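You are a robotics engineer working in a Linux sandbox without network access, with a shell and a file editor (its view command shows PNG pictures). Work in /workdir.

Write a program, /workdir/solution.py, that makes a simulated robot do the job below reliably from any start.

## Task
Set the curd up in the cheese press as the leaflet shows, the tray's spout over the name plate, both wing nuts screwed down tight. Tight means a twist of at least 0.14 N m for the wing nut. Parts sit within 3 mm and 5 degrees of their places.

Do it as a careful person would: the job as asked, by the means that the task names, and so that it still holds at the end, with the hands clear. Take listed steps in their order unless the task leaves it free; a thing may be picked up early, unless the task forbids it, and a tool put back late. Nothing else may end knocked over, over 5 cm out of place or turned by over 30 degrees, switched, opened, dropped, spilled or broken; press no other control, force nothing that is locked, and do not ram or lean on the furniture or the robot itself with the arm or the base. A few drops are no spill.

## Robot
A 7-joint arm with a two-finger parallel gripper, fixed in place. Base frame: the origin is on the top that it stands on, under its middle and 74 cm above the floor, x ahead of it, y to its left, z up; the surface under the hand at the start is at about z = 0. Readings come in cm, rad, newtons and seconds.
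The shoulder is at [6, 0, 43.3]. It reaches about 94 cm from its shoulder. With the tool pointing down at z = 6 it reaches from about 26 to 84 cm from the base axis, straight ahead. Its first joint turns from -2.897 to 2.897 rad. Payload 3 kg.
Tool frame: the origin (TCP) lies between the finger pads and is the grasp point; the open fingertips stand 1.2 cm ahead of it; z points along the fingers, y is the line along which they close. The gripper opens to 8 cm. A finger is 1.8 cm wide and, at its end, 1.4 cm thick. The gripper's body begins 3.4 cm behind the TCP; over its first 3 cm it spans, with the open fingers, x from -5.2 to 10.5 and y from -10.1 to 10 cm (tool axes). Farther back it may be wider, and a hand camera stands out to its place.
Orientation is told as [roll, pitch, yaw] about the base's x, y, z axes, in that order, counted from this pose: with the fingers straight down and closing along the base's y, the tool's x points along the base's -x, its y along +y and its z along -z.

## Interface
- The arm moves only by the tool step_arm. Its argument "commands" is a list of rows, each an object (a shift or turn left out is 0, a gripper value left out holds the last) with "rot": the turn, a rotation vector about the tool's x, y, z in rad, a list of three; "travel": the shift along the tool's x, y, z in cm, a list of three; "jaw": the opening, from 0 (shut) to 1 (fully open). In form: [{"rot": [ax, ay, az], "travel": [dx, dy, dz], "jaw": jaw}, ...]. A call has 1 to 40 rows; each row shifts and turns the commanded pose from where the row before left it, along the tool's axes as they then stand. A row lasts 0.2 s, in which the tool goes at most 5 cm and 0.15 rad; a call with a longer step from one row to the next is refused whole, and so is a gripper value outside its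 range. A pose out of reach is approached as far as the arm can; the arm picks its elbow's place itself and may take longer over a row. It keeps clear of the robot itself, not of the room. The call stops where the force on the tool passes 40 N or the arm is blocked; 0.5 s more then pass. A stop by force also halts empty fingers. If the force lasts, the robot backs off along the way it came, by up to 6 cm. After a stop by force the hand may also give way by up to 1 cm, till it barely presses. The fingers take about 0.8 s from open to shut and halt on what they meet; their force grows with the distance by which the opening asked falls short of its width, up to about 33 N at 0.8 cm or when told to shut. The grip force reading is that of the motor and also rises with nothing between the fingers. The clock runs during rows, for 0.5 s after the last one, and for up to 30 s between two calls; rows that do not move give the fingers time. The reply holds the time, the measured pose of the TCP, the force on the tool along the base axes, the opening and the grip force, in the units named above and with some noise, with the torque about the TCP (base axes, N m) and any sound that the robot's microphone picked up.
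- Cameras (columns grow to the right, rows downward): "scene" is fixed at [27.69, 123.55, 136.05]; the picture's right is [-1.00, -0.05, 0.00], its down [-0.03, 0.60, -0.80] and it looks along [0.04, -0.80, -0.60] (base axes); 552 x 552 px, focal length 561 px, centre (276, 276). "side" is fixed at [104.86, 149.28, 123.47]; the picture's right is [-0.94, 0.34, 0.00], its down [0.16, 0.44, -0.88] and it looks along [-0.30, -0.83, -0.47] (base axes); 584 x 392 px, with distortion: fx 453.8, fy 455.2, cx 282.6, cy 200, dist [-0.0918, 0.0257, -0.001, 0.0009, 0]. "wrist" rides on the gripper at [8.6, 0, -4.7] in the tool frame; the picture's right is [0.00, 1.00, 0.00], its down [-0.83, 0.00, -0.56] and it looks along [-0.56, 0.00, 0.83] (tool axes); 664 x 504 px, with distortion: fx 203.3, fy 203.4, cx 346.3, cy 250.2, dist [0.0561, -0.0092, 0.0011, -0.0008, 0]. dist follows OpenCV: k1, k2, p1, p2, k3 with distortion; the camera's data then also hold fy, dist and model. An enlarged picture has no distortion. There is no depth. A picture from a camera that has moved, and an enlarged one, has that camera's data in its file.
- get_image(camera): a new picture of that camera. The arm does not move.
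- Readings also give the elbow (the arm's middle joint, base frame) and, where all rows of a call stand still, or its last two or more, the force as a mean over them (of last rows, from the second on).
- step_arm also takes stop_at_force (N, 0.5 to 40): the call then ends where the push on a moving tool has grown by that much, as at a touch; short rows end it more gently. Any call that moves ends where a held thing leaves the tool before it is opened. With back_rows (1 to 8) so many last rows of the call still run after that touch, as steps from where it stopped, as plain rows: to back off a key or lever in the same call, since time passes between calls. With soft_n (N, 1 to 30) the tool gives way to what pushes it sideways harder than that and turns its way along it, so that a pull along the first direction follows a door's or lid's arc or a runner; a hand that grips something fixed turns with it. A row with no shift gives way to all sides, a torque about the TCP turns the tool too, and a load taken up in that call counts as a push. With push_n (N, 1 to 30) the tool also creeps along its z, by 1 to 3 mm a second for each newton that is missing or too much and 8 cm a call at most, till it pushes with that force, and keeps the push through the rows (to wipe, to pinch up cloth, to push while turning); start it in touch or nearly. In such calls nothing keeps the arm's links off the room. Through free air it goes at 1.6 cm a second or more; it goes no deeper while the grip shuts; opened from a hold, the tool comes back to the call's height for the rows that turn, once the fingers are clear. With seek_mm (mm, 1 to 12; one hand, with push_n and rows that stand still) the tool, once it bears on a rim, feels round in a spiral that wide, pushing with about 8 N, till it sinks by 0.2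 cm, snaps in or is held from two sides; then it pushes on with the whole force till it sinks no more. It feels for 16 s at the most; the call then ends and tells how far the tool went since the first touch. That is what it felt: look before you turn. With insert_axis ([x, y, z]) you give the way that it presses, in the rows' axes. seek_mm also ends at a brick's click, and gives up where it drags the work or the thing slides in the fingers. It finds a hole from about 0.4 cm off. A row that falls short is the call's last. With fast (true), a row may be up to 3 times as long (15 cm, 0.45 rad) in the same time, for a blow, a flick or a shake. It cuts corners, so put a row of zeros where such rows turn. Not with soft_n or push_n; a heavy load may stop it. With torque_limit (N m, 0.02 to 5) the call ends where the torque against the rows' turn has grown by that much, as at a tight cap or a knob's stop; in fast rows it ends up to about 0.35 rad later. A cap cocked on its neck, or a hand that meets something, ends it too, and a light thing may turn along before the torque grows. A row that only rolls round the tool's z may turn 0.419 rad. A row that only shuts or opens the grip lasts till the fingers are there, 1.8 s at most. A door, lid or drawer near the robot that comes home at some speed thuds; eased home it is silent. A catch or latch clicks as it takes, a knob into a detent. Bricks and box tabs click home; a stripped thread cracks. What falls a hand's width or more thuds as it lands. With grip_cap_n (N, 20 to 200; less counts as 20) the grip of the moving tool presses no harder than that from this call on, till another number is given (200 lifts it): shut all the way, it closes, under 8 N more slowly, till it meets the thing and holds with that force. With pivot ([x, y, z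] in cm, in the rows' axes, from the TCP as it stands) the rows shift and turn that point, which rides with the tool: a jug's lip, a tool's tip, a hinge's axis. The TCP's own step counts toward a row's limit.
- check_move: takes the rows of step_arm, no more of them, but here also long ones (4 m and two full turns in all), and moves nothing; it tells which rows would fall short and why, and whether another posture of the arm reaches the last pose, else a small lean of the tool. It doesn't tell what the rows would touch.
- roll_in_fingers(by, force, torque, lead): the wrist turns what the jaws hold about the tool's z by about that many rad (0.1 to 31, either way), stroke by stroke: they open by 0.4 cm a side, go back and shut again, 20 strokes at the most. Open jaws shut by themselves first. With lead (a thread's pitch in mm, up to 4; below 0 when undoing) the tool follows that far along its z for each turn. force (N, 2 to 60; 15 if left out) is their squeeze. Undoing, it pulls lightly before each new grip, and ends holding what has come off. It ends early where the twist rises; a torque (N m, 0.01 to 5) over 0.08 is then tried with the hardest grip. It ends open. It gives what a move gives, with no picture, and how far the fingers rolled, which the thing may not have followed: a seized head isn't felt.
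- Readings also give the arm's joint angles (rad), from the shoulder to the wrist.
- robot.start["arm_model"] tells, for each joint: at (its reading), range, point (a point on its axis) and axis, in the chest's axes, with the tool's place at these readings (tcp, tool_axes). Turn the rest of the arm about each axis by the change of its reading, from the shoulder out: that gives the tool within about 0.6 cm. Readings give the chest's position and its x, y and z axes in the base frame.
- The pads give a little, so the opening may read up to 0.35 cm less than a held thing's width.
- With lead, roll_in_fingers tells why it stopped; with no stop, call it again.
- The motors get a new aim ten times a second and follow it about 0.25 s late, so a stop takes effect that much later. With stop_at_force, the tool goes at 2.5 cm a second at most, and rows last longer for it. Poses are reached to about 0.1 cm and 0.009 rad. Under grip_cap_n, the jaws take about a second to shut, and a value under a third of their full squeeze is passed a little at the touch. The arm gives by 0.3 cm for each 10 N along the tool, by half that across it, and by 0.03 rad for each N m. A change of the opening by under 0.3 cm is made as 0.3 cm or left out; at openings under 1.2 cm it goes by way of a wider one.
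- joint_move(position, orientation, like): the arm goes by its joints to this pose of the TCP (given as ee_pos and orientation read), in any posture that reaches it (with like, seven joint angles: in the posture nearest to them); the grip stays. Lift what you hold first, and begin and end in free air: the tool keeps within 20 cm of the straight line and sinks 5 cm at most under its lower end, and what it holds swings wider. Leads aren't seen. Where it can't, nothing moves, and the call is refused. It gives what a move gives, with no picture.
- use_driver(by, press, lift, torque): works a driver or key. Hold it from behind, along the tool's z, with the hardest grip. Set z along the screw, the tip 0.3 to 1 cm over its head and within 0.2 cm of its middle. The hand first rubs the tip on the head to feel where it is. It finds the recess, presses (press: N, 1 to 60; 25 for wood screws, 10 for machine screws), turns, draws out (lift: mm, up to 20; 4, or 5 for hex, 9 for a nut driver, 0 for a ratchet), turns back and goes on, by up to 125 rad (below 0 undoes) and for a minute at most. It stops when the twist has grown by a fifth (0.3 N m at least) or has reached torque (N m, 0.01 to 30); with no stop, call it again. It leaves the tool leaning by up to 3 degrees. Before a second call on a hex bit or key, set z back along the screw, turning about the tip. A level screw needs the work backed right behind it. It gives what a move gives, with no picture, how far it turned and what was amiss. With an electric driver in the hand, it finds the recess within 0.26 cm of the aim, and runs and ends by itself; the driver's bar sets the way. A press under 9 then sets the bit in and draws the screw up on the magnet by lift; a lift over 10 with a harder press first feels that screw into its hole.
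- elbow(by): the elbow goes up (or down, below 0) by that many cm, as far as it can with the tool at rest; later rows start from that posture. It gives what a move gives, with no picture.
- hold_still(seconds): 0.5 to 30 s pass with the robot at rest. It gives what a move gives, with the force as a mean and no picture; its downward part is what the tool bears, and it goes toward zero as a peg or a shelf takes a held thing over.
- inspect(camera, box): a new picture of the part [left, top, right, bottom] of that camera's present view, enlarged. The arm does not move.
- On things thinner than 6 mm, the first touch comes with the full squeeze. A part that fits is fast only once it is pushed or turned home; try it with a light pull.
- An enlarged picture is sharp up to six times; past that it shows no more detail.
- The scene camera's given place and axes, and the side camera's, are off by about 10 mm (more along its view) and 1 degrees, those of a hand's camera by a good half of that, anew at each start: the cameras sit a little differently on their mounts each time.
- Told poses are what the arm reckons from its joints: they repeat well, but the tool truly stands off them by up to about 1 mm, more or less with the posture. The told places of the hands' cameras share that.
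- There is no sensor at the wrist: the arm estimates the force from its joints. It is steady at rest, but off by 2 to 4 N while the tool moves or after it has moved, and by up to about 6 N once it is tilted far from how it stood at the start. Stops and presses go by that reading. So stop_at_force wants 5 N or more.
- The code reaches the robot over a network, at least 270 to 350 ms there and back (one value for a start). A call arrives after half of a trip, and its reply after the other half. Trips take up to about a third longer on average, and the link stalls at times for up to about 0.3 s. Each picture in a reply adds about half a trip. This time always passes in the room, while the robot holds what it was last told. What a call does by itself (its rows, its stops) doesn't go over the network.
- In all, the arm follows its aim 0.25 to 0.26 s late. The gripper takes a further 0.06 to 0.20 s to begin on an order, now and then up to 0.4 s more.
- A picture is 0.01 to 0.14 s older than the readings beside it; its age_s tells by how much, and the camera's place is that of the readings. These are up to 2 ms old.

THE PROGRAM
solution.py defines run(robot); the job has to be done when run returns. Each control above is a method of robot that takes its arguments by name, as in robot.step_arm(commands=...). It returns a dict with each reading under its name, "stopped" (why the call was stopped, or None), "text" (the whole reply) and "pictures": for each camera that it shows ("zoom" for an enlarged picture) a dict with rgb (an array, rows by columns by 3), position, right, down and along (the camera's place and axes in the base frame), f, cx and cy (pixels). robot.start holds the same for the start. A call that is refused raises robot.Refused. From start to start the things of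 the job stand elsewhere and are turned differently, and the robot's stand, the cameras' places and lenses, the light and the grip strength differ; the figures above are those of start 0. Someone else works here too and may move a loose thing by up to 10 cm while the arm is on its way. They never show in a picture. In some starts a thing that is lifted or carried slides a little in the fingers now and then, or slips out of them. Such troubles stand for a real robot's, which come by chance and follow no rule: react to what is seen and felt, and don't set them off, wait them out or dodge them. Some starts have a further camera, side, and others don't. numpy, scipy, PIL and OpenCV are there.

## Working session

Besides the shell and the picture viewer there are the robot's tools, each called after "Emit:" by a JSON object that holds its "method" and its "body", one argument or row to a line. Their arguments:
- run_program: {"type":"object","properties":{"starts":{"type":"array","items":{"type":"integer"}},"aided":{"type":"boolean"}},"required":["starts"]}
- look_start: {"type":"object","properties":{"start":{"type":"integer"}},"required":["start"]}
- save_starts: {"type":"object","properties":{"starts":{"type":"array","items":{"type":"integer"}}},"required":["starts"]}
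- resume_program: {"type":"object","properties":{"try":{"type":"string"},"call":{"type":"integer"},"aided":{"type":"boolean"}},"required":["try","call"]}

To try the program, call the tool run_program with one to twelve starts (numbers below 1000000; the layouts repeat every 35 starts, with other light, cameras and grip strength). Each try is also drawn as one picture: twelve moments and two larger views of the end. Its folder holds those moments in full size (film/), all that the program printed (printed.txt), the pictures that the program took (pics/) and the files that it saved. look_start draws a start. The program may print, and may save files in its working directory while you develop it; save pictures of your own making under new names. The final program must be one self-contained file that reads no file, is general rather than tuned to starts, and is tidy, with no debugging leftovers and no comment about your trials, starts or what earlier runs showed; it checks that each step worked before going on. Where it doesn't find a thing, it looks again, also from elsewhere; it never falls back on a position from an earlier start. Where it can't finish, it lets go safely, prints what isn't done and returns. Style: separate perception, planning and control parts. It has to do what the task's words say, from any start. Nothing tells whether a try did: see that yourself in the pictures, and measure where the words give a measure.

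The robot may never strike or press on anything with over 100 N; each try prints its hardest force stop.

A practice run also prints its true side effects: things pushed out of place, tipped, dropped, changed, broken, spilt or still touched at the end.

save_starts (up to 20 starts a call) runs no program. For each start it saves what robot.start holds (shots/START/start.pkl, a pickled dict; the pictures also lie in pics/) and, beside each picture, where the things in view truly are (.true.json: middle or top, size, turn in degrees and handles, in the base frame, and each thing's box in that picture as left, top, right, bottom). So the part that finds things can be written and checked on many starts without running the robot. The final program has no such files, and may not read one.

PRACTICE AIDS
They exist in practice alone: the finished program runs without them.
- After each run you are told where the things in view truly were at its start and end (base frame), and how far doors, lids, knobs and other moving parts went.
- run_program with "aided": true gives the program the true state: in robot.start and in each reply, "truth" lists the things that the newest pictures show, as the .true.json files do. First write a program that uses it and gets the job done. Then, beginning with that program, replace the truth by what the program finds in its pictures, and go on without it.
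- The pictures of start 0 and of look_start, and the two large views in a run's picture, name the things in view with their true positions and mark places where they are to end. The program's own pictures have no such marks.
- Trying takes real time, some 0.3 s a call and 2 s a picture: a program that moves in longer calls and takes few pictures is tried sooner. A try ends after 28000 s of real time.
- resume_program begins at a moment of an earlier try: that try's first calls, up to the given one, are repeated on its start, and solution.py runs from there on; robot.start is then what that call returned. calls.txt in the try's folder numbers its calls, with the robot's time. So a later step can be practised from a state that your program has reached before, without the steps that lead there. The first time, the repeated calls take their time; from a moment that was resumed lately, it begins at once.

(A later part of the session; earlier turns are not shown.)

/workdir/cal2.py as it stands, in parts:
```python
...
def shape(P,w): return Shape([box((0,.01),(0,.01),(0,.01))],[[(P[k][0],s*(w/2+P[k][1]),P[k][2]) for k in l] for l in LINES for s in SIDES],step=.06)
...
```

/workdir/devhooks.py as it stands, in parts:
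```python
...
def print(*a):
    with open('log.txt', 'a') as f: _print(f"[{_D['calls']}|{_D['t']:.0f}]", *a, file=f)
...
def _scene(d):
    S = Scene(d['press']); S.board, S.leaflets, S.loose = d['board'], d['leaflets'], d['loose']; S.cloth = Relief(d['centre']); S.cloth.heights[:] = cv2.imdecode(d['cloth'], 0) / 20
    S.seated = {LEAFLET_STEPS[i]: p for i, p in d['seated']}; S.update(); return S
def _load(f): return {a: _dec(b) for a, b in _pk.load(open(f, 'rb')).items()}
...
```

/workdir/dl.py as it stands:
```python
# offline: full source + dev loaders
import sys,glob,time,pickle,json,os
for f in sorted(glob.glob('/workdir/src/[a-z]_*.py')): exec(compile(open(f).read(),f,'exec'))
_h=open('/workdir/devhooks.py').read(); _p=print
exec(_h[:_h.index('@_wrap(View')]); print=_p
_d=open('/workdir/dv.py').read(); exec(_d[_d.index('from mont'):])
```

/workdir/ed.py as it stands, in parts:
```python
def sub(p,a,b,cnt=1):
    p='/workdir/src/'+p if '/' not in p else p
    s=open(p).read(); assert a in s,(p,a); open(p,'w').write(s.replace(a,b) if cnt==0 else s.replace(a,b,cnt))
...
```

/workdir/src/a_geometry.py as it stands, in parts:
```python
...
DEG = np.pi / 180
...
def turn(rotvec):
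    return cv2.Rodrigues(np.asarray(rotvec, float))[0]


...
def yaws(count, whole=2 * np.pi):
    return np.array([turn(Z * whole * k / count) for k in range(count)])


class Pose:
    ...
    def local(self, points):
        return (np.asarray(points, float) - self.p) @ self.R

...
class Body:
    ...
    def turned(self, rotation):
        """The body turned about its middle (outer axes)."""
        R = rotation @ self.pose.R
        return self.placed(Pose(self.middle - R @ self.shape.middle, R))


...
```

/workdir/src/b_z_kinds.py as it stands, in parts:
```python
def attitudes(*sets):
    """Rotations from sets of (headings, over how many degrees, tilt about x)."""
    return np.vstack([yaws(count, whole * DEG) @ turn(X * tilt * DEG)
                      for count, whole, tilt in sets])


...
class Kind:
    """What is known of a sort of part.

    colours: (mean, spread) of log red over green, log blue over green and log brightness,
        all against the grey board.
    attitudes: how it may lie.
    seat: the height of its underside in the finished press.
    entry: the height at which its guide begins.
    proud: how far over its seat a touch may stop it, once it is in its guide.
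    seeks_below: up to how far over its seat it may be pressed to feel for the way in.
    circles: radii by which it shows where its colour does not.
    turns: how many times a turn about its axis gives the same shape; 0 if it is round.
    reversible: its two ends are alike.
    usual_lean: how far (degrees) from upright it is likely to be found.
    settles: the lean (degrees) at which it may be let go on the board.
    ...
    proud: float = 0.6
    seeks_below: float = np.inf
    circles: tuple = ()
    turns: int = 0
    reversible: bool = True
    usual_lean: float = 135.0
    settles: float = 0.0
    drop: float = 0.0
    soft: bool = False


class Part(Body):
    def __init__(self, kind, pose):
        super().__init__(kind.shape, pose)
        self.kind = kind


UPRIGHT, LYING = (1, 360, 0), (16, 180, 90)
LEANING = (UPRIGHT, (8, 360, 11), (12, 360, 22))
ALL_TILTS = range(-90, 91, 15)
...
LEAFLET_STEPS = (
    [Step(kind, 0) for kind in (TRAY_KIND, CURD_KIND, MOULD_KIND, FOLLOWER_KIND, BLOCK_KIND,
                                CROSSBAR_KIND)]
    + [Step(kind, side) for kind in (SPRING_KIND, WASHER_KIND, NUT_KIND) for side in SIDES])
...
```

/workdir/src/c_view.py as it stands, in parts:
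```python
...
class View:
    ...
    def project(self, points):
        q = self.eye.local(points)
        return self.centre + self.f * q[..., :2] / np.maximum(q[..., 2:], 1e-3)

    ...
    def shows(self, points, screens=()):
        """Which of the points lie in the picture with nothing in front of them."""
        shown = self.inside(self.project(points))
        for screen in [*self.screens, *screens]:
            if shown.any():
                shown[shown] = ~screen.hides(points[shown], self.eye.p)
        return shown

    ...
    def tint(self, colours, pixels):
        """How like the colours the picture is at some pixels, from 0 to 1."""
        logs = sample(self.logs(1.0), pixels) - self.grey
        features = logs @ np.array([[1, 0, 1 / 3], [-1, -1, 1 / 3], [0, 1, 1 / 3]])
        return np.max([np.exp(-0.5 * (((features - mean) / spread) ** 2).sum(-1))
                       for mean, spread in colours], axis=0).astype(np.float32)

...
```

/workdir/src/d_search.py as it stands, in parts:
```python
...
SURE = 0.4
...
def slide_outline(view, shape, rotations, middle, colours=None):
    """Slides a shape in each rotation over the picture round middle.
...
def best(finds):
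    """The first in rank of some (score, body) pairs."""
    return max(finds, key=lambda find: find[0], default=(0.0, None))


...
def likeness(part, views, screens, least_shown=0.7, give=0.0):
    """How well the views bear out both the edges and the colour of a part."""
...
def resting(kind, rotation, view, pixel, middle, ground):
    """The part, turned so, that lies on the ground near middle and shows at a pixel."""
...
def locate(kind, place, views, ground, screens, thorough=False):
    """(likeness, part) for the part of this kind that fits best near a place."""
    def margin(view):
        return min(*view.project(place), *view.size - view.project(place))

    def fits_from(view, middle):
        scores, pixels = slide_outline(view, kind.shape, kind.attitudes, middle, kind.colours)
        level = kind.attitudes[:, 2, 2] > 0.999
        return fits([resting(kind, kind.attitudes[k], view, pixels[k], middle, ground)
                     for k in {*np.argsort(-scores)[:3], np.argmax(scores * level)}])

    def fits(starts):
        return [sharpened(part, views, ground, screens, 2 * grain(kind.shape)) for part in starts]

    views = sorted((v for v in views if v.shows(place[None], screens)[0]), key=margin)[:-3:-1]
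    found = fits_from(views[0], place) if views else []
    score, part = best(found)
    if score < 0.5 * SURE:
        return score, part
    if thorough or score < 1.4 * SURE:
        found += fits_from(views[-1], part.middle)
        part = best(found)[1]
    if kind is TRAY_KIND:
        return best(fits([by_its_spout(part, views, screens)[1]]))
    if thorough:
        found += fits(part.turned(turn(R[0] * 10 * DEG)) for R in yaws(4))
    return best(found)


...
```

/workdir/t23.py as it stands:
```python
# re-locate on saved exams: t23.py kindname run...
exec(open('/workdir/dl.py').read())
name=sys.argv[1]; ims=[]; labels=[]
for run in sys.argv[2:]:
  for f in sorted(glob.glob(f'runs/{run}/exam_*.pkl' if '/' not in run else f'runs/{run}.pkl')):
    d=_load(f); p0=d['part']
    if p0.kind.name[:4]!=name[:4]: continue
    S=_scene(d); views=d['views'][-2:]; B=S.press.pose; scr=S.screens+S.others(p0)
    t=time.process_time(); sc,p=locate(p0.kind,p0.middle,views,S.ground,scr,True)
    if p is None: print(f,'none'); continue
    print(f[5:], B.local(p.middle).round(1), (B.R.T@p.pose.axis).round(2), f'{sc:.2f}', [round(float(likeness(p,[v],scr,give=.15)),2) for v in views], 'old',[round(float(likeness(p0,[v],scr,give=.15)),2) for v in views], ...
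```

```bash
cd /workdir; cat src/c_view.py; cat src/b_shapes.py
```

```text
# ======================================================================================
# Perception: pictures, and shapes fitted to their edges
# ======================================================================================

CAMERA_IN_TOOL = Pose([8.57, 0.0, -4.63], turn(Y * -34.2 * DEG) @ turn(Z * 90 * DEG))


class View:
    """A picture of the hand's camera without distortion, and where that camera stood."""

    def __init__(self, picture, tcp, opening, mount=CAMERA_IN_TOOL):
        self.f = np.array([picture["f"], picture.get("fy", picture["f"])], float)
        self.centre = np.array([picture["cx"], picture["cy"]], float) - 0.5
        self.rgb = np.ascontiguousarray(picture["rgb"])
        if "dist" in picture:
            lens = np.array([[self.f[0], 0, self.centre[0]], [0, self.f[1], self.centre[1]],
                             [0, 0, 1]])
            self.rgb = cv2.undistort(self.rgb, lens, np.array(picture["dist"], float))
        self.size = np.array(self.rgb.shape[1::-1])
        u, _, vt = np.linalg.svd(np.array([picture[k] for k in ("right", "down", "along")]).T)
        self.tool = Pose(tcp, u @ vt @ CAMERA_IN_TOOL.R.T)
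        self.eye = self.tool @ mount
        self.screens = [Body(hand_shape(round(opening, 1)), self.tool)]
        self.grey = np.zeros(3)

    def project(self, points):
        q = self.eye.local(points)
        return self.centre + self.f * q[..., :2] / np.maximum(q[..., 2:], 1e-3)

    def ray(self, pixels):
        q = (np.asarray(pixels, float) - self.centre) / self.f
        return unit(np.concatenate([q, np.ones_like(q[..., :1])], -1) @ self.eye.R.T)

    def on_level(self, pixels, z):
        ray = self.ray(pixels)
        return self.eye.p + ray * ((z - self.eye.p[2]) / np.minimum(ray[..., 2], -1e-3))[..., None]

    def inside(self, pixels, border=3):
        return ((pixels >= border) & (pixels <= self.size - 1 - border)).all(-1)

    def shows(self, points, screens=()):
        """Which of the points lie in the picture with nothing in front of them."""
        shown = self.inside(self.project(points))
        for screen in [*self.screens, *screens]:
            if shown.any():
                shown[shown] = ~screen.hides(points[shown], self.eye.p)
        return shown

    def pixels_per_cm(self, point):
        return self.f[0] / max(self.eye.local(point)[2], 1.0)

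    @functools.lru_cache(maxsize=8)
    def logs(self, sigma):
        """The logarithms of red, green and blue, blurred."""
        return cv2.log(cv2.GaussianBlur(self.rgb.astype(np.float32), (0, 0), sigma) + 10.0)

    def grid(self, step):
        return np.dstack(np.meshgrid(*[np.arange(0.0, n, step) for n in self.size]))

    def balance(self, board, screens, otherwise):
        """Takes the colour of the grey board as neutral."""
        points = self.on_level(self.grid(14).reshape(-1, 2), BOARD_TOP)
        points = points[board.distance(points - 0.3 * Z) < -0.25]
        points = points[self.shows(points, screens)]
        self.grey = otherwise
        if len(points) > 80:
            self.grey = np.median(sample(self.logs(1.0), self.project(points)[None])[0], axis=0)

    def tint(self, colours, pixels):
        """How like the colours the picture is at some pixels, from 0 to 1."""
        logs = sample(self.logs(1.0), pixels) - self.grey
        features = logs @ np.array([[1, 0, 1 / 3], [-1, -1, 1 / 3], [0, 1, 1 / 3]])
        return np.max([np.exp(-0.5 * (((features - mean) / spread) ** 2).sum(-1))
                       for mean, spread in colours], axis=0).astype(np.float32)

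    @functools.lru_cache(maxsize=8)
    def coil_outline(self, sigma, radius):
        """What is red, with gaps up to twice the radius filled in."""
        logs = self.logs(1.0)
        clear = (logs[..., 0] - logs[..., 1] < 0.5) | (logs[..., 0] + logs[..., 2] < 2 * logs[..., 1] + 0.2)
        clear = cv2.medianBlur(clear.astype(np.uint8), 3)
        near = cv2.distanceTransform(clear, cv2.DIST_L2, cv2.DIST_MASK_PRECISE) <= radius
        filled = cv2.distanceTransform(near.astype(np.uint8), cv2.DIST_L2,
                                       cv2.DIST_MASK_PRECISE) > radius
        return cv2.GaussianBlur(0.7 * filled.astype(np.float32), (0, 0), sigma)

    def strips(self, body, pixels, sigma):
        """The picture at some pixels, with colour boosted against light and shade."""
        sigma = max(1.0, round(sigma * 2) / 2)
        if body.shape.coil:
            radius = 3 * round(self.pixels_per_cm(body.middle) / 4)
            return np.dstack([sample(self.coil_outline(sigma, radius), pixels)] * 3)
        logs = sample(self.logs(sigma), pixels)
        return 1.6 * logs - logs.mean(-1, keepdims=True)


def sample(image, pixels):
    pixels = np.asarray(pixels, np.float32)
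    return cv2.remap(image, pixels[..., 0], pixels[..., 1], cv2.INTER_LINEAR,
                     borderMode=cv2.BORDER_REPLICATE)


def nearest_edges(view, body, pixels, normals, span):
    """Seeks an edge within span pixels along each normal: (offset, trust from 0 to 1)."""
    pitch = max(0.7, span / 8)
    sigma, aside = max(1.0, 0.8 * pitch), max(2.0, 1.3 * pitch)
    count = int(np.ceil(span / pitch)) + 2
    offsets = pitch * np.arange(-count, count + 1)
    across = pixels[:, None] + offsets[None, :, None] * normals[:, None]
    along = (normals[:, ::-1] * (-1, 1))[:, None] * aside
    strips = [view.strips(body, across + k * along, sigma) for k in (-1, 0, 1)]
    profile = sum(strips) / 3
    slope = np.linalg.norm(profile[:, 2:] - profile[:, :-2], axis=-1) * sigma / pitch
    skew = np.linalg.norm(strips[2] - strips[0], axis=-1)[:, 2:-2] * sigma / aside
    left, mid, right = slope[:, :-2], slope[:, 1:-1], slope[:, 2:]
    offsets = offsets[2:-2]
    trust = mid ** 2 / (mid ** 2 + 0.035 ** 2) / (1 + (skew / (0.45 * mid + 1e-6)) ** 4)
    trust *= (mid >= left) & (mid > right)
    best = (trust * mid ** 0.3 * np.exp(-0.5 * (offsets / (0.7 * span)) ** 2)).argmax(1)
    pick = np.arange(len(pixels)), best
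    bend = np.minimum(left[pick] - 2 * mid[pick] + right[pick], -1e-9)
    fine = np.clip(0.5 * (left[pick] - right[pick]) / bend, -0.5, 0.5)
    return offsets[best] + pitch * fine, trust[pick]


class Match:
    """A body's edge points, paired with the edges found within span (cm) of them in a view."""

    def __init__(self, view, body, span, screens=()):
        (points,), tangents, (seen,) = body.shape.edges(body.pose.local([view.eye.p]))
        points, tangents = points[seen], tangents[seen]
        pixels = view.project(body.pose(points))
        ahead = view.project(body.pose(points + 0.01 * tangents)) - pixels
        self.view, self.scale = view, view.pixels_per_cm(body.middle)
        seen = np.zeros(len(points), bool)
        cells = (pixels / (0.8 * body.shape.step * self.scale)).round() @ (1, 1e4)
        seen[np.unique(cells, return_index=True)[1]] = True
        seen &= np.linalg.norm(ahead, axis=1) > 0.002 * self.scale
        self.facing = seen.sum()
        seen &= view.shows(body.pose(points), screens)
        self.points, self.normals = points[seen], unit(ahead[seen])[:, ::-1] * (-1, 1)
        self.span = max(2.0, max(span, body.shape.play) * self.scale)
        self.offset = self.trust = np.zeros(0)
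        if seen.any():
            self.offset, self.trust = nearest_edges(view, body, pixels[seen], self.normals,
                                                    self.span)
        self.targets = pixels[seen] + self.offset[:, None] * self.normals

    def equations(self, pose, middle):
        """Normal equations for the twist about middle that brings the points to their edges."""
        view, world = self.view, pose(self.points)
        q = view.eye.local(world)
        miss = ((view.project(world) - self.targets) * self.normals).sum(1)
        g = self.normals * view.f / q[:, 2:]
        g = np.c_[g, -(g * q[:, :2]).sum(1) / q[:, 2]] @ view.eye.R.T
        J = np.c_[g, np.cross(world - middle, g)]
        spread = max(0.6, self.span / 3)
        weight = self.trust / (1 + (miss / spread) ** 2) ** 2 / spread ** 2 * min(1, 40 / len(q))
        return J.T @ (weight[:, None] * J), J.T @ (weight * miss)


def slack(across, up, tilt, yaw):
    """How far a fit may be expected to move a body: cm, cm, degrees, degrees."""
    return slack_along(np.eye(3), (across, across, up), (tilt, tilt, yaw))


def slack_along(axes, shifts, turns):
    """The same along and about any three axes, as the stiffness that holds a fit back."""
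    frame = np.kron(np.eye(2), axes)
    return frame @ np.diag(np.r_[shifts, np.multiply(turns, DEG)] ** -2.0) @ frame.T


def fit(body, views, spans, leeway, screens=(), about=None):
    """The body moved till its edges lie on those that the views show.

    The leeway holds for turns about its middle, or about a given place.
    """
    pivot = Pose(body.shape.middle if about is None else body.pose.local(about))
    anchor = pose = body.pose @ pivot
    for span in spans:
        matches = [Match(view, body.placed(pose @ pivot.inv()), span, screens) for view in views]
        for _ in range(3):
            H, b = leeway, leeway @ pose.twist_from(anchor)
            for match in matches:
                if len(match.points) > 3:
                    h, g = match.equations(pose @ pivot.inv(), pose.p)
                    H, b = H + h, b + g
            pose = pose.nudged(-np.linalg.solve(H, b))
    return body.placed(pose @ pivot.inv())


def support(body, views, screens=(), least_shown=0.7, give=0.0):
    """The share of the body's visible edges that the views bear out.

    It counts against the body if less than least_shown of its edges are visible at all.
    With give, the body may first slide about that far to suit each view.
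    """
    bodies = [fit(body, [view], narrowing(give), slack(give, 0.01, 0.1, 0.3), screens)
              if give else body for view in views]
    matches = [Match(view, body, 0.08, screens) for view, body in zip(views, bodies)]
    found = sum((m.trust * np.exp(-0.5 * (m.offset / (0.5 * m.span)) ** 2)).sum() for m in matches)
    return found / max(sum(len(m.trust) for m in matches),
                       least_shown * np.mean([m.facing for m in matches]), 10)


def narrowing(span):
    """Spans for a fit that begins with edges up to span away."""
    return [s for s in span * 0.55 ** np.arange(8) if s > 0.06] + [0.05, 0.05]

# ======================================================================================
# The shapes of the things. A part's origin is the middle of its underside, z its axis.
# The press's origin is on the table under its middle, x toward a post, the name plate
# at -y.
# ======================================================================================

SIDES = (-1, 1)
BOARD_TOP, BED_TOP, RAIL_TOP = 1.2, 3.6, 2.0
POST_X, POST_RADIUS, POST_TOP, THREAD_FOOT = 8.5, 0.395, 18.3, 15.4
THREAD_PITCH = 0.125


def round_part(radius, height, bore=0.0, mouth=0.0, step=0.1):
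    rings = [(r, z, 0, 0) for r in (radius, mouth) if r for z in (0, height)]
    return Shape([Tube(radius, 0, height, bore)], rings=rings,
                 walls=[(radius, 0, height, 0, 0)], step=step)


def tray_shapes():
    """The whole tray, and the tray as its spout alone shows it."""
    out, inner, high, gap, lip, end, low, floor = 5.0, 4.72, 2.18, 0.79, 1.1, 7.4, 1.7, 0.45
    solids = [box((-out, out), (-out, out), (0, floor)), box((-out, out), (inner, out), (0, high)),
              Tube(4.2, 0, 0.78, 3.85), box((-lip, lip), (-end, -out), (0, floor))]
    spout, walls = [((-gap, -end, floor), (gap, -end, floor))], []
    for s in SIDES:
        solids += [box((s * inner, s * out), (-out, out), (0, high)),
                   box((s * gap, s * out), (-out, -inner), (0, high)),
                   box((s * gap, s * lip), (-end, -out), (0, low))]
        spout += [((s * w, -out, z), (s * w, -end, z))
                  for w, z in ((gap, low), (lip, low), (gap, floor))]
        for w in (out, inner):
            walls += [((0, w, high), (s * w, w, high)), ((s * w, w, high), (s * w, -w, high)),
                      ((s * w, -w, high), (s * gap, -w, high))]
    rings = [(3.76, 0.64, 0, 0), (3.92, 0.8, 0, 0), (4.24, 0.8, 0, 0)]
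    return Shape(solids, walls + spout, rings, step=0.25), Shape(solids, spout, step=0.12)


def crossbar_shape():
    half, high, boss = 1.2, 1.4, 1.4
    solids = [box((-7.6, 7.6), (-half, half), (0.05, high - 0.05))]
    solids += [Tube(boss, 0, high, 0.46, (s * POST_X, 0)) for s in SIDES]
    lines = [((-7.6, s * half, z), (7.6, s * half, z)) for s in SIDES for z in (0.07, high - 0.07)]
    rings = [(r, z, s * POST_X, 0) for s in SIDES for r in (boss, 0.54) for z in (0, high)]
    return Shape(solids, lines, rings, [(boss, 0, high, s * POST_X, 0) for s in SIDES])


def wing_nut_shape():
    radius, high, half = 0.825, 1.2, 0.178
    wing = [(0.7, 0.2), (1.5, 0.5), (2.1, 1.4), (2.0, 2.1), (1.3, 2.1), (0.7, 1.25)]
    solids, lines = [Tube(radius, 0, high, 0.42)], []
    for s in SIDES:
        solids.append(Hull([(s * x, t * half, z) for x, z in wing for t in SIDES]))
        lines += [((s * a[0], t * half, a[1]), (s * b[0], t * half, b[1]))
                  for a, b in zip(wing, wing[1:]) for t in SIDES]
        lines += [((s * x, -half, z), (s * x, half, z)) for x, z in wing[1:5]]
    rings = [(r, z, 0, 0) for r in (radius, 0.48) for z in (0, high)]
    return Shape(solids, lines, rings, [(radius, 0, high, 0, 0)], step=0.08)


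def press_shape():
    out, inner, rim = 5.7, 5.07, 4.11
    solids = [box((-11, 11), (-6.5, 6.5), (BOARD_TOP, BED_TOP - 0.1))]
    for s in SIDES:
        solids += [box((-out, out), (s * inner, s * out), (BED_TOP - 0.1, rim - 0.1)),
                   box((s * inner, s * out), (-out, out), (BED_TOP - 0.1, rim - 0.1)),
                   Tube(POST_RADIUS, BED_TOP, POST_TOP - 0.1, at=(s * POST_X, 0)),
                   Tube(0.95, BED_TOP, BED_TOP + 0.8, at=(s * POST_X, 0))]
    lines = (rectangle(out, out, rim) + rectangle(5.27, 5.27, rim) + rectangle(out, out, BED_TOP)
             + rectangle(inner, inner, BED_TOP) + rectangle(10.92, 6.42, BED_TOP - 0.08))
    walls = [(POST_RADIUS, BED_TOP + 1.2, POST_TOP - 0.2, s * POST_X, 0) for s in SIDES]
    rings = [(POST_RADIUS, THREAD_FOOT, s * POST_X, 0) for s in SIDES]
    return Shape(solids, lines, rings, walls, step=0.3)


def post_tips(xs):
    return Shape([Tube(POST_RADIUS, -9, -0.13, at=(x, 0)) for x in xs],
                 rings=[(0.29, 0, x, 0) for x in xs],
                 walls=[(POST_RADIUS, -1.3, -0.2, x, 0) for x in xs], step=0.05)


def board_shape():
    solids = [box((-34, 34), (-18, 14), (0, BOARD_TOP)),
              box((14.5, 26.5), (0, 2), (BOARD_TOP, RAIL_TOP))]
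    solids += [Tube(0.36, BOARD_TOP, 2.5, at=(x, 9)) for x in (16, 22)]
    corners = [(-33.95, -17.95), (33.95, -17.95), (33.95, 13.95), (-33.95, 13.95)]
    return Shape(solids, loop([(x, y, BOARD_TOP) for x, y in corners]), step=1.0)


def leaflet_shape():
    """A card that leans back from its foot, the middle of which is the origin."""
    face = [(-21, 0, 0), (21, 0, 0), (21, 9.6, 26.5), (-21, 9.6, 26.5)]
    return Shape([Hull(face + [(-21, 19.3, 0), (21, 19.3, 0)])], loop(face), step=1.0)


TRAY, SPOUT = tray_shapes()
CURD = Shape([Tube(2.9, 0.3, 4.5), Tube(2.6, 0, 4.8)], walls=[(2.9, 0.3, 4.5, 0, 0)],
             rings=[(2.9, 0.3, 0, 0), (2.9, 4.5, 0, 0), (2.59, 4.8, 0, 0)], play=0.25)
MOULD = round_part(3.695, 6.6, bore=3.22, mouth=3.35, step=0.25)
FOLLOWER = Shape([Tube(3.08, 0.17, 1.0), Tube(2.9, 0, 1.0), Tube(0.8, 1.0, 3.1)],
                 rings=[(3.08, 0.17, 0, 0), (3.08, 1.0, 0, 0), (0.8, 1.0, 0, 0), (0.6, 3.2, 0, 0)],
                 walls=[(3.08, 0.17, 1.0, 0, 0), (0.8, 1.0, 3.0, 0, 0)], step=0.15)
BLOCK = round_part(1.895, 2.8, bore=0.86, mouth=0.93)
CROSSBAR = crossbar_shape()
SPRING = Shape([Tube(0.79, 0.1, 2.7), Tube(0.68, 0, 2.8)], walls=[(0.79, 0.2, 2.6, 0, 0)],
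               rings=[(0.79, 0.07, 0, 0), (0.79, 2.73, 0, 0)], step=0.08, coil=True)
WASHER = round_part(1.2, 0.5, bore=0.44, mouth=0.53, step=0.08)
WING_NUT = wing_nut_shape()
PRESS = press_shape()
POST_TIP, POST_PAIR = post_tips([0]), post_tips([-POST_X, POST_X])
BOARD = board_shape()
LEAFLET = leaflet_shape()
KEPT_FREE = Shape([Tube(9, 0, 2)])
ROBOT_STAND = Shape([box((-30, 14.7), (-13.1, 21.7), (6.4, 10)), Tube(8.5, 10, 50, at=(6, 0))])

FINGERTIP_Z, FULL_OPENING, PAD_MIDDLE = 1.2, 8.0, (0.0, 0.0, 0.35)


def finger_solids(opening):
    solids = []
    for s in SIDES:
        y = s * opening / 2
        pad = [(x, y + s * d, z) for d in (0, 1.4) for w, z in ((0.89, -0.47), (0.89, 0.95),
                                                                 (0.65, FINGERTIP_Z))
               for x in (-w, w)]
        shank = [(x, y + s * d, z) for w, ds, z in ((0.89, (0.8, 1.4), -0.45),
                                                    (1.05, (1.9, 2.6), -2.3))
                 for x in (-w, w) for d in ds]
        root = box((-1.05, 1.05), (y + s * 1.2, y + s * 2.6), (-3.5, -2.3))
        solids += [Hull(pad), Hull(shank), root]
    return solids


def hand_solids():
    lens = Pose([8.85, 0, -6.35], turn(Y * -34 * DEG))
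    return [Hull([(x, y, z) for w, z in ((1.9, -3.4), (2.4, -10.5))
                  for x in (-w, w) for y in (-10.2, 10.2)]
                 + [(x, y, -10.5) for x in (-3.1, 3.1) for y in (-7, 7)]),
            box((-5.25, -2.0), (-1.75, 1.75), (-8.1, -4.4)),
            Hull(lens(list(itertools.product((-1.25, 1.25), repeat=3)))),
            Hull([(x, y, z + d) for x, z in ((2.5, -10), (8, -7))
                  for y in (-0.6, 0.6) for d in (-0.7, 0.7)]),
            Tube(3.3, -10.5, -8.8), Tube(4.6, -27, -10.3),
            box((-3.1, 3.1), (-10, 10), (-15.5, -10.3))]


@functools.lru_cache(maxsize=None)
def hand_shape(opening):
    return Shape(finger_solids(opening) + hand_solids()[:2])


def open_fingers_shape(sides):
    """The edges that the hand's camera sees of the fully open fingers."""
    edges = [((0.849, 0.963, -0.38), (0.839, 0.968, 0.95)), ((0.8, 0.823, -0.489), (-0.9, 0.821, -0.49)),
             ((0.847, 1.461, -0.39), (0.832, 1.457, 0.95)), ((0.695, 0.15, 1.178), (0.72, 1.25, 1.174)),
             ((-0.935, 0.1, -0.434), (-0.941, 0.72, -0.447)), ((0.826, 0.1, -0.439), (0.834, 0.75, -0.447)),
             ((-0.951, 0.855, -0.565), (-1.056, 1.574, -1.809)),
             ((0.848, 1.566, -0.444), (1.004, 2.231, -1.683)),
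             ((0.865, 0.851, -0.56), (0.953, 1.588, -1.807))]
    cores = [box((-0.7, 0.7), (s * 4.1, s * 5.3), (-0.3, 1.0)) for s in sides]
    return Shape(cores, [(np.array(e) + 4 * Y) * (1, s, 1) for e in edges for s in sides], step=0.06)
```

```bash
cd /workdir; cat ed.py; python3 - <<'EOF'
from ed import *
sub('src/b_z_kinds.py','''    attitudes: how it may lie.
''','''    attitudes: how it lies as a rule.
''')
sub('src/b_z_kinds.py','''    soft: bool = False

''','''    soft: bool = False

    @functools.cached_property
    def odd_attitudes(self):
        """Rotations spread over all the ways in which it may lean on an edge."""
        tilts = range(15, 90 if self.reversible else 180, 25)
        leaning = attitudes(*[(4 + int(11 * np.sin(tilt * DEG)), 360, tilt) for tilt in tilts])
        spins = yaws(7, np.pi) if self.turns == 2 else yaws(1)
        return (leaning[:, None] @ spins).reshape(-1, 3, 3)

''')
sub('src/d_search.py','''    def fits_from(view, middle):
        scores, pixels = slide_outline(view, kind.shape, kind.attitudes, middle, kind.colours)
        level = kind.attitudes[:, 2, 2] > 0.999
        return fits([resting(kind, kind.attitudes[k], view, pixels[k], middle, ground)
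                     for k in {*np.argsort(-scores)[:3], np.argmax(scores * level)}])
''','''    def fits_from(view, middle, rotations=kind.attitudes, count=3):
        scores, pixels = slide_outline(view, kind.shape, rotations, middle, kind.colours)
        level = rotations[:, 2, 2] > 0.999
        return fits([resting(kind, rotations[k], view, pixels[k], middle, ground)
                     for k in {*np.argsort(-scores)[:count], np.argmax(scores * level)}])
''')
sub('src/d_search.py','''    if thorough:
        found += fits(part.turned(turn(R[0] * 10 * DEG)) for R in yaws(4))
''','''    if thorough and best(found)[0] < 1.7 * SURE and kind.shape.reach < 4:
        for view in views:
            found += fits_from(view, part.middle, kind.odd_attitudes, 6)
        part = best(found)[1]
    if thorough:
        found += fits(part.turned(turn(R[0] * 10 * DEG)) for R in yaws(4))
''')
EOF
OMP_NUM_THREADS=1 python3 t23.py wing 044_start72 044_start76; python3 - <<'EOF'
exec(open('/workdir/dl.py').read())
print([(s.kind.name, round(s.kind.shape.reach,2), len(s.kind.odd_attitudes)) for s in LEAFLET_STEPS])
EOF
```

```text
def sub(p,a,b,cnt=1):
    p='/workdir/src/'+p if '/' not in p else p
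    s=open(p).read(); assert a in s,(p,a); open(p,'w').write(s.replace(a,b) if cnt==0 else s.replace(a,b,cnt))
def cut(p,a,b,new):
    p='/workdir/src/'+p if '/' not in p else p
    s=open(p).read(); i=s.index(a); j=s.index(b,i+1) if b else len(s); open(p,'w').write(s[:i]+new+s[j:])
044_start72/exam_421.pkl [25.  -5.9  2.1] [ 0.23  0.97 -0.01] 0.86 [0.88, 0.85] old [0.88, 0.84] 4.2s
044_start72/exam_450.pkl [-21.9 -12.1   2.3] [-0.  0.  1.] 0.84 [0.84, 0.83] old [0.84, 0.83] 2.3s
044_start72/exam_536.pkl [34.4 -7.1  1.9] [ 0.12 -0.99 -0.09] 0.79 [0.81, 0.78] old [0.18, 0.33] 4.1s
044_start72/exam_567.pkl [ 8.2 20.6  1.3] [0.66 0.24 0.71] 0.26 [0.26, 0.24] old [0.07, 0.25] 3.9s
044_start72/exam_601.pkl [11.3 24.7  0.8] [-0.8  -0.39 -0.45] 0.40 [0.01, 0.43] old [0.12, 0.3] 3.2s
044_start72/exam_657.pkl [10.3 29.1  1.1] [-0.  0.  1.] 0.27 [0.14, 0.32] old [0.13, 0.16] 3.6s
044_start72/exam_688.pkl [34.4 -7.   1.9] [ 0.12 -0.99 -0.09] 0.90 [0.91, 0.9] old [0.41, 0.41] 3.5s
044_start72/exam_731.pkl [34.4 -7.2  1.9] [ 0.11 -0.99 -0.1 ] 0.83 [0.84, 0.83] old [0.66, 0.48] 3.9s
044_start72/exam_773.pkl [34.1 -7.7  2. ] [ 0.24 -0.97 -0.  ] 0.88 [0.82, 0.89] old [0.21, 0.21] 2.9s
044_start72/exam_805.pkl [ 9.1 30.2  1.8] [ 0.64 -0.75 -0.14] 0.27 [0.37, 0.09] old [0.29, 0.13] 3.1s
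044_start72/exam_836.pkl [20.  33.9  2.2] [-0.46 -0.89  0.  ] 0.37 [0.34, 0.37] old [0.14, 0.16] 3.3s
044_start72/exam_867.pkl [-8.   0.2 19.6] [0.02 0.03 1.  ] 0.38 [0.6, 0.05] old [0.06, 0.02] 2.3s
044_start72/exam_897.pkl [34.1 -7.7  2. ] [ 0.25 -0.97 -0.01] 0.86 [0.79, 0.88] old [0.24, 0.21] 3.3s
044_start72/exam_926.pkl [ 7.6 20.5  1.6] [0.48 0.48 0.73] 0.26 [0.24, 0.08] old [0.26, 0.06] 3.1s
044_start72/exam_954.pkl [25.4 31.2  0.8] [-0.97 -0.25  0.01] 0.33 [0.36, 0.23] old [0.19, 0.16] 3.5s
044_start76/exam_1027.pkl [34.9 13.1  1.8] [-0.29 -0.19 -0.94] 0.59 [0.58, 0.54] old [0.13, 0.15] 2.5s
044_start76/exam_489.pkl [28.8 -0.8  2. ] [ 0.81  0.59 -0.01] 0.81 [0.83, 0.79] old [0.83, 0.79] 1.8s
044_start76/exam_517.pkl [-21.5 -10.9   2.1] [ 0.43  0.9  -0.  ] 0.85 [0.84, 0.85] old [0.84, 0.85] 1.8s
044_start76/exam_544.pkl [-21.9 -12.    2.2] [ 0. -0.  1.] 0.79 [0.79, 0.8] old [0.79, 0.8] 1.6s
044_start76/exam_623.pkl [24.2 -8.5  2. ] [-0.12  0.99  0.01] 0.79 [0.71, 0.86] old [0.71, 0.86] 1.7s
044_start76/exam_668.pkl [-8.2  0.5 19.5] [0.07 0.01 1.  ] 0.41 [0.61, 0.1] old [0.16, 0.03] 2.3s
044_start76/exam_698.pkl [34.9 13.1  1.8] [-0.29 -0.19 -0.94] 0.58 [0.59, 0.55] old [0.23, 0.24] 2.3s
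044_start76/exam_731.pkl [ 9.  27.2  0.9] [-0.95  0.   -0.3 ] 0.36 [0.36, 0.03] old [0.16, 0.03] 1.0s
044_start76/exam_759.pkl [34.9 13.1  1.8] [-0.28 -0.19 -0.94] 0.57 [0.57, 0.53] old [0.31, 0.25] 2.5s
044_start76/exam_787.pkl [-8.8  0.3 19.6] [ 0.04 -0.07  1.  ] 0.41 [0.09, 0.7] old [0.15, 0.03] 3.0s
044_start76/exam_820.pkl [ 8.1 27.2  1.1] [ 0. -0.  1.] 0.25 [0.18, 0.25] old [0.14, 0.13] 3.6s
044_start76/exam_852.pkl [-9.   0.5 19.8] [ 0.11 -0.13  0.99] 0.36 [0.07, 0.63] old [0.17, 0.03] 2.5s
044_start76/exam_882.pkl [34.9 13.1  1.7] [-0.28 -0.19 -0.94] 0.58 [0.58, 0.55] old [0.17, 0.12] 2.9s
044_start76/exam_913.pkl [ 7.6 23.5  1.3] [0.24 0.54 0.8 ] 0.25 [0.36, 0.14] old [0.17, 0.19] 3.0s
044_start76/exam_941.pkl [ 8.2 22.   1.2] [0.61 0.67 0.44] 0.18 [0.22, 0.12] old [0.23, 0.03] 0.6s
044_start76/exam_969.pkl [-8.8  0.3 19.7] [ 0.07 -0.09  0.99] 0.40 [0.06, 0.69] old [0.15, 0.04] 2.4s
044_start76/exam_999.pkl [ 7.7 23.7  1.1] [ 0. -0.  1.] 0.19 [0.25, 0.05] old [0.24, 0.04] 0.7s
[('tray', np.float64(8.04), 75), ('curd', np.float64(3.58), 30), ('mould', np.float64(4.95), 30), ('follower', np.float64(3.38), 75), ('block', np.float64(2.36), 30), ('crossbar', np.float64(9.92), 210), ('spring', np.float64(1.56), 30), ('spring', np.float64(1.56), 30), ('washer', np.float64(1.23), 30), ('washer', np.float64(1.23), 30), ('wing nut', np.float64(2.27), 525), ('wing nut', np.float64(2.27), 525)]
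```

```bash
cd /workdir; cat > t24.py <<'EOF'
exec(open('/workdir/dl.py').read())
rows=[]
for f in sorted(glob.glob('runs/04[4]_start7[268]/exam_*.pkl')+glob.glob('runs/038_start97/exam_*.pkl')+glob.glob('runs/044_start8[12]/exam_*.pkl')):
    d=_load(f); p=d['part']
    if p.kind.name not in('wing nut','spring'): continue
    S=_scene(d); out=[]
    for v in d['views'][-2:]:
        ring=p.middle+(p.shape.reach+0.4)*yaws(24)[:,0]@v.eye.R.T
        px=v.project(ring); ok=v.shows(ring)
        t=v.tint(p.kind.colours,px[None])[0][ok]
        out+= [t.mean() if ok.any() else -1, likeness(p,[v],S.screens)]
    print(f[5:],p.kind.name[:3],S.press.pose.local(p.middle)[:2].round(),np.round(out,2))
EOF
OMP_NUM_THREADS=1 python3 t24.py
```

```text
038_start97/exam_233.pkl spr [20.  9.] [0.   0.7  0.   0.72]
038_start97/exam_270.pkl spr [11. 16.] [0.02 0.5  0.02 0.69]
038_start97/exam_395.pkl win [26. -9.] [0.   0.61 0.   0.81]
038_start97/exam_424.pkl win [-22. -12.] [0.   0.58 0.   0.76]
038_start97/exam_508.pkl win [24. 32.] [0.24 0.15 0.29 0.19]
038_start97/exam_545.pkl win [10. 22.] [0.47 0.27 0.44 0.17]
038_start97/exam_578.pkl win [ 8. 21.] [0.15 0.21 0.17 0.17]
038_start97/exam_610.pkl win [35. -7.] [0.   0.6  0.   0.69]
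038_start97/exam_680.pkl win [-23. -12.] [0.   0.85 0.   0.64]
038_start97/exam_721.pkl win [-20. -12.] [0.   0.68 0.   0.82]
044_start72/exam_273.pkl spr [-3.  9.] [0.   0.75 0.   0.77]
044_start72/exam_310.pkl spr [11.  9.] [0.   0.66 0.   0.76]
044_start72/exam_421.pkl win [25. -6.] [0.   0.87 0.   0.79]
044_start72/exam_450.pkl win [-22. -12.] [0.   0.8  0.   0.82]
044_start72/exam_536.pkl win [34. -7.] [0.   0.19 0.   0.31]
044_start72/exam_567.pkl win [ 8. 22.] [0.12 0.07 0.32 0.25]
044_start72/exam_601.pkl win [ 9. 30.] [0.23 0.12 0.25 0.28]
044_start72/exam_657.pkl win [12. 29.] [0.22 0.14 0.28 0.16]
044_start72/exam_688.pkl win [34. -7.] [0.   0.41 0.   0.42]
044_start72/exam_731.pkl win [34. -7.] [0.   0.64 0.   0.47]
044_start72/exam_773.pkl win [34. -7.] [0.   0.21 0.   0.21]
044_start72/exam_805.pkl win [ 9. 28.] [0.3  0.28 0.23 0.13]
044_start72/exam_836.pkl win [19. 34.] [0.12 0.13 0.27 0.16]
044_start72/exam_867.pkl win [-7.  1.] [0.04 0.06 0.   0.02]
044_start72/exam_897.pkl win [34. -7.] [0.   0.21 0.   0.21]
044_start72/exam_926.pkl win [ 8. 21.] [0.27 0.25 0.15 0.06]
044_start72/exam_954.pkl win [25. 31.] [0.16 0.19 0.13 0.17]
044_start76/exam_1027.pkl win [35. 13.] [0.   0.13 0.01 0.13]
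044_start76/exam_332.pkl spr [16. 14.] [0.01 0.6  0.01 0.92]
044_start76/exam_380.pkl spr [ 8. 10.] [0.   0.86 0.   0.66]
044_start76/exam_489.pkl win [29. -1.] [0.   0.83 0.   0.76]
044_start76/exam_517.pkl win [-22. -11.] [0.   0.79 0.   0.81]
044_start76/exam_544.pkl win [-22. -12.] [0.   0.75 0.   0.78]
044_start76/exam_623.pkl win [24. -8.] [0.   0.69 0.   0.85]
044_start76/exam_668.pkl win [-7.  1.] [0.   0.14 0.04 0.03]
044_start76/exam_698.pkl win [35. 13.] [0.   0.21 0.01 0.24]
044_start76/exam_731.pkl win [10. 27.] [0.7  0.15 0.11 0.03]
044_start76/exam_759.pkl win [35. 13.] [0.   0.29 0.01 0.18]
044_start76/exam_787.pkl win [-7.  1.] [0.   0.16 0.01 0.03]
044_start76/exam_820.pkl win [ 8. 29.] [0.2  0.11 0.34 0.12]
044_start76/exam_852.pkl win [-7.  1.] [0.   0.15 0.03 0.03]
044_start76/exam_882.pkl win [35. 13.] [0.   0.17 0.   0.12]
044_start76/exam_913.pkl win [ 9. 20.] [0.24 0.16 0.29 0.16]
044_start76/exam_941.pkl win [ 8. 24.] [0.38 0.2  0.09 0.03]
044_start76/exam_969.pkl win [-7.  1.] [0.   0.15 0.01 0.03]
044_start76/exam_999.pkl win [ 8. 24.] [0.32 0.24 0.06 0.04]
044_start78/exam_1007.pkl win [  3. -19.] [0.   0.53 0.   0.76]
044_start78/exam_1032.pkl win [-29. -12.] [0.   0.81 0.   0.81]
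044_start78/exam_1057.pkl win [-22. -12.] [0.   0.8  0.   0.73]
044_start78/exam_628.pkl spr [ 1. 13.] [0.   0.64 0.02 0.69]
044_start78/exam_673.pkl spr [20. -3.] [0.   0.8  0.   0.75]
044_start78/exam_790.pkl win [30. -8.] [0.   0.82 0.   0.84]
044_start78/exam_898.pkl win [29.  9.] [0.   0.8  0.   0.76]
044_start78/exam_926.pkl win [30. 10.] [0.   0.83 0.   0.78]
044_start81/exam_233.pkl spr [-11.  16.] [0.02 0.76 0.02 0.68]
044_start81/exam_269.pkl spr [19.  6.] [0.   0.76 0.   0.76]
044_start81/exam_377.pkl win [31. -7.] [0.   0.9  0.   0.83]
044_start81/exam_399.pkl win [32.  9.] [0.   0.79 0.   0.86]
044_start81/exam_428.pkl win [30. 10.] [0.   0.79 0.   0.71]
044_start81/exam_509.pkl win [33.  0.] [0.   0.83 0.   0.45]
044_start81/exam_554.pkl win [30.  8.] [0.   0.89 0.   0.56]
044_start81/exam_581.pkl win [30. 10.] [0.   0.75 0.   0.69]
044_start82/exam_283.pkl spr [ 2. 11.] [0.   0.76 0.   0.68]
044_start82/exam_323.pkl spr [9. 9.] [0.   0.68 0.   0.74]
044_start82/exam_437.pkl win [33. -7.] [0.   0.78 0.   0.78]
044_start82/exam_467.pkl win [-19. -14.] [0.   0.89 0.   0.29]
044_start82/exam_491.pkl win [-20. -14.] [0.   0.8  0.   0.47]
044_start82/exam_575.pkl win [ -5. -18.] [0.   0.86 0.   0.85]
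044_start82/exam_603.pkl win [-20. -14.] [0.   0.83 0.   0.63]
```

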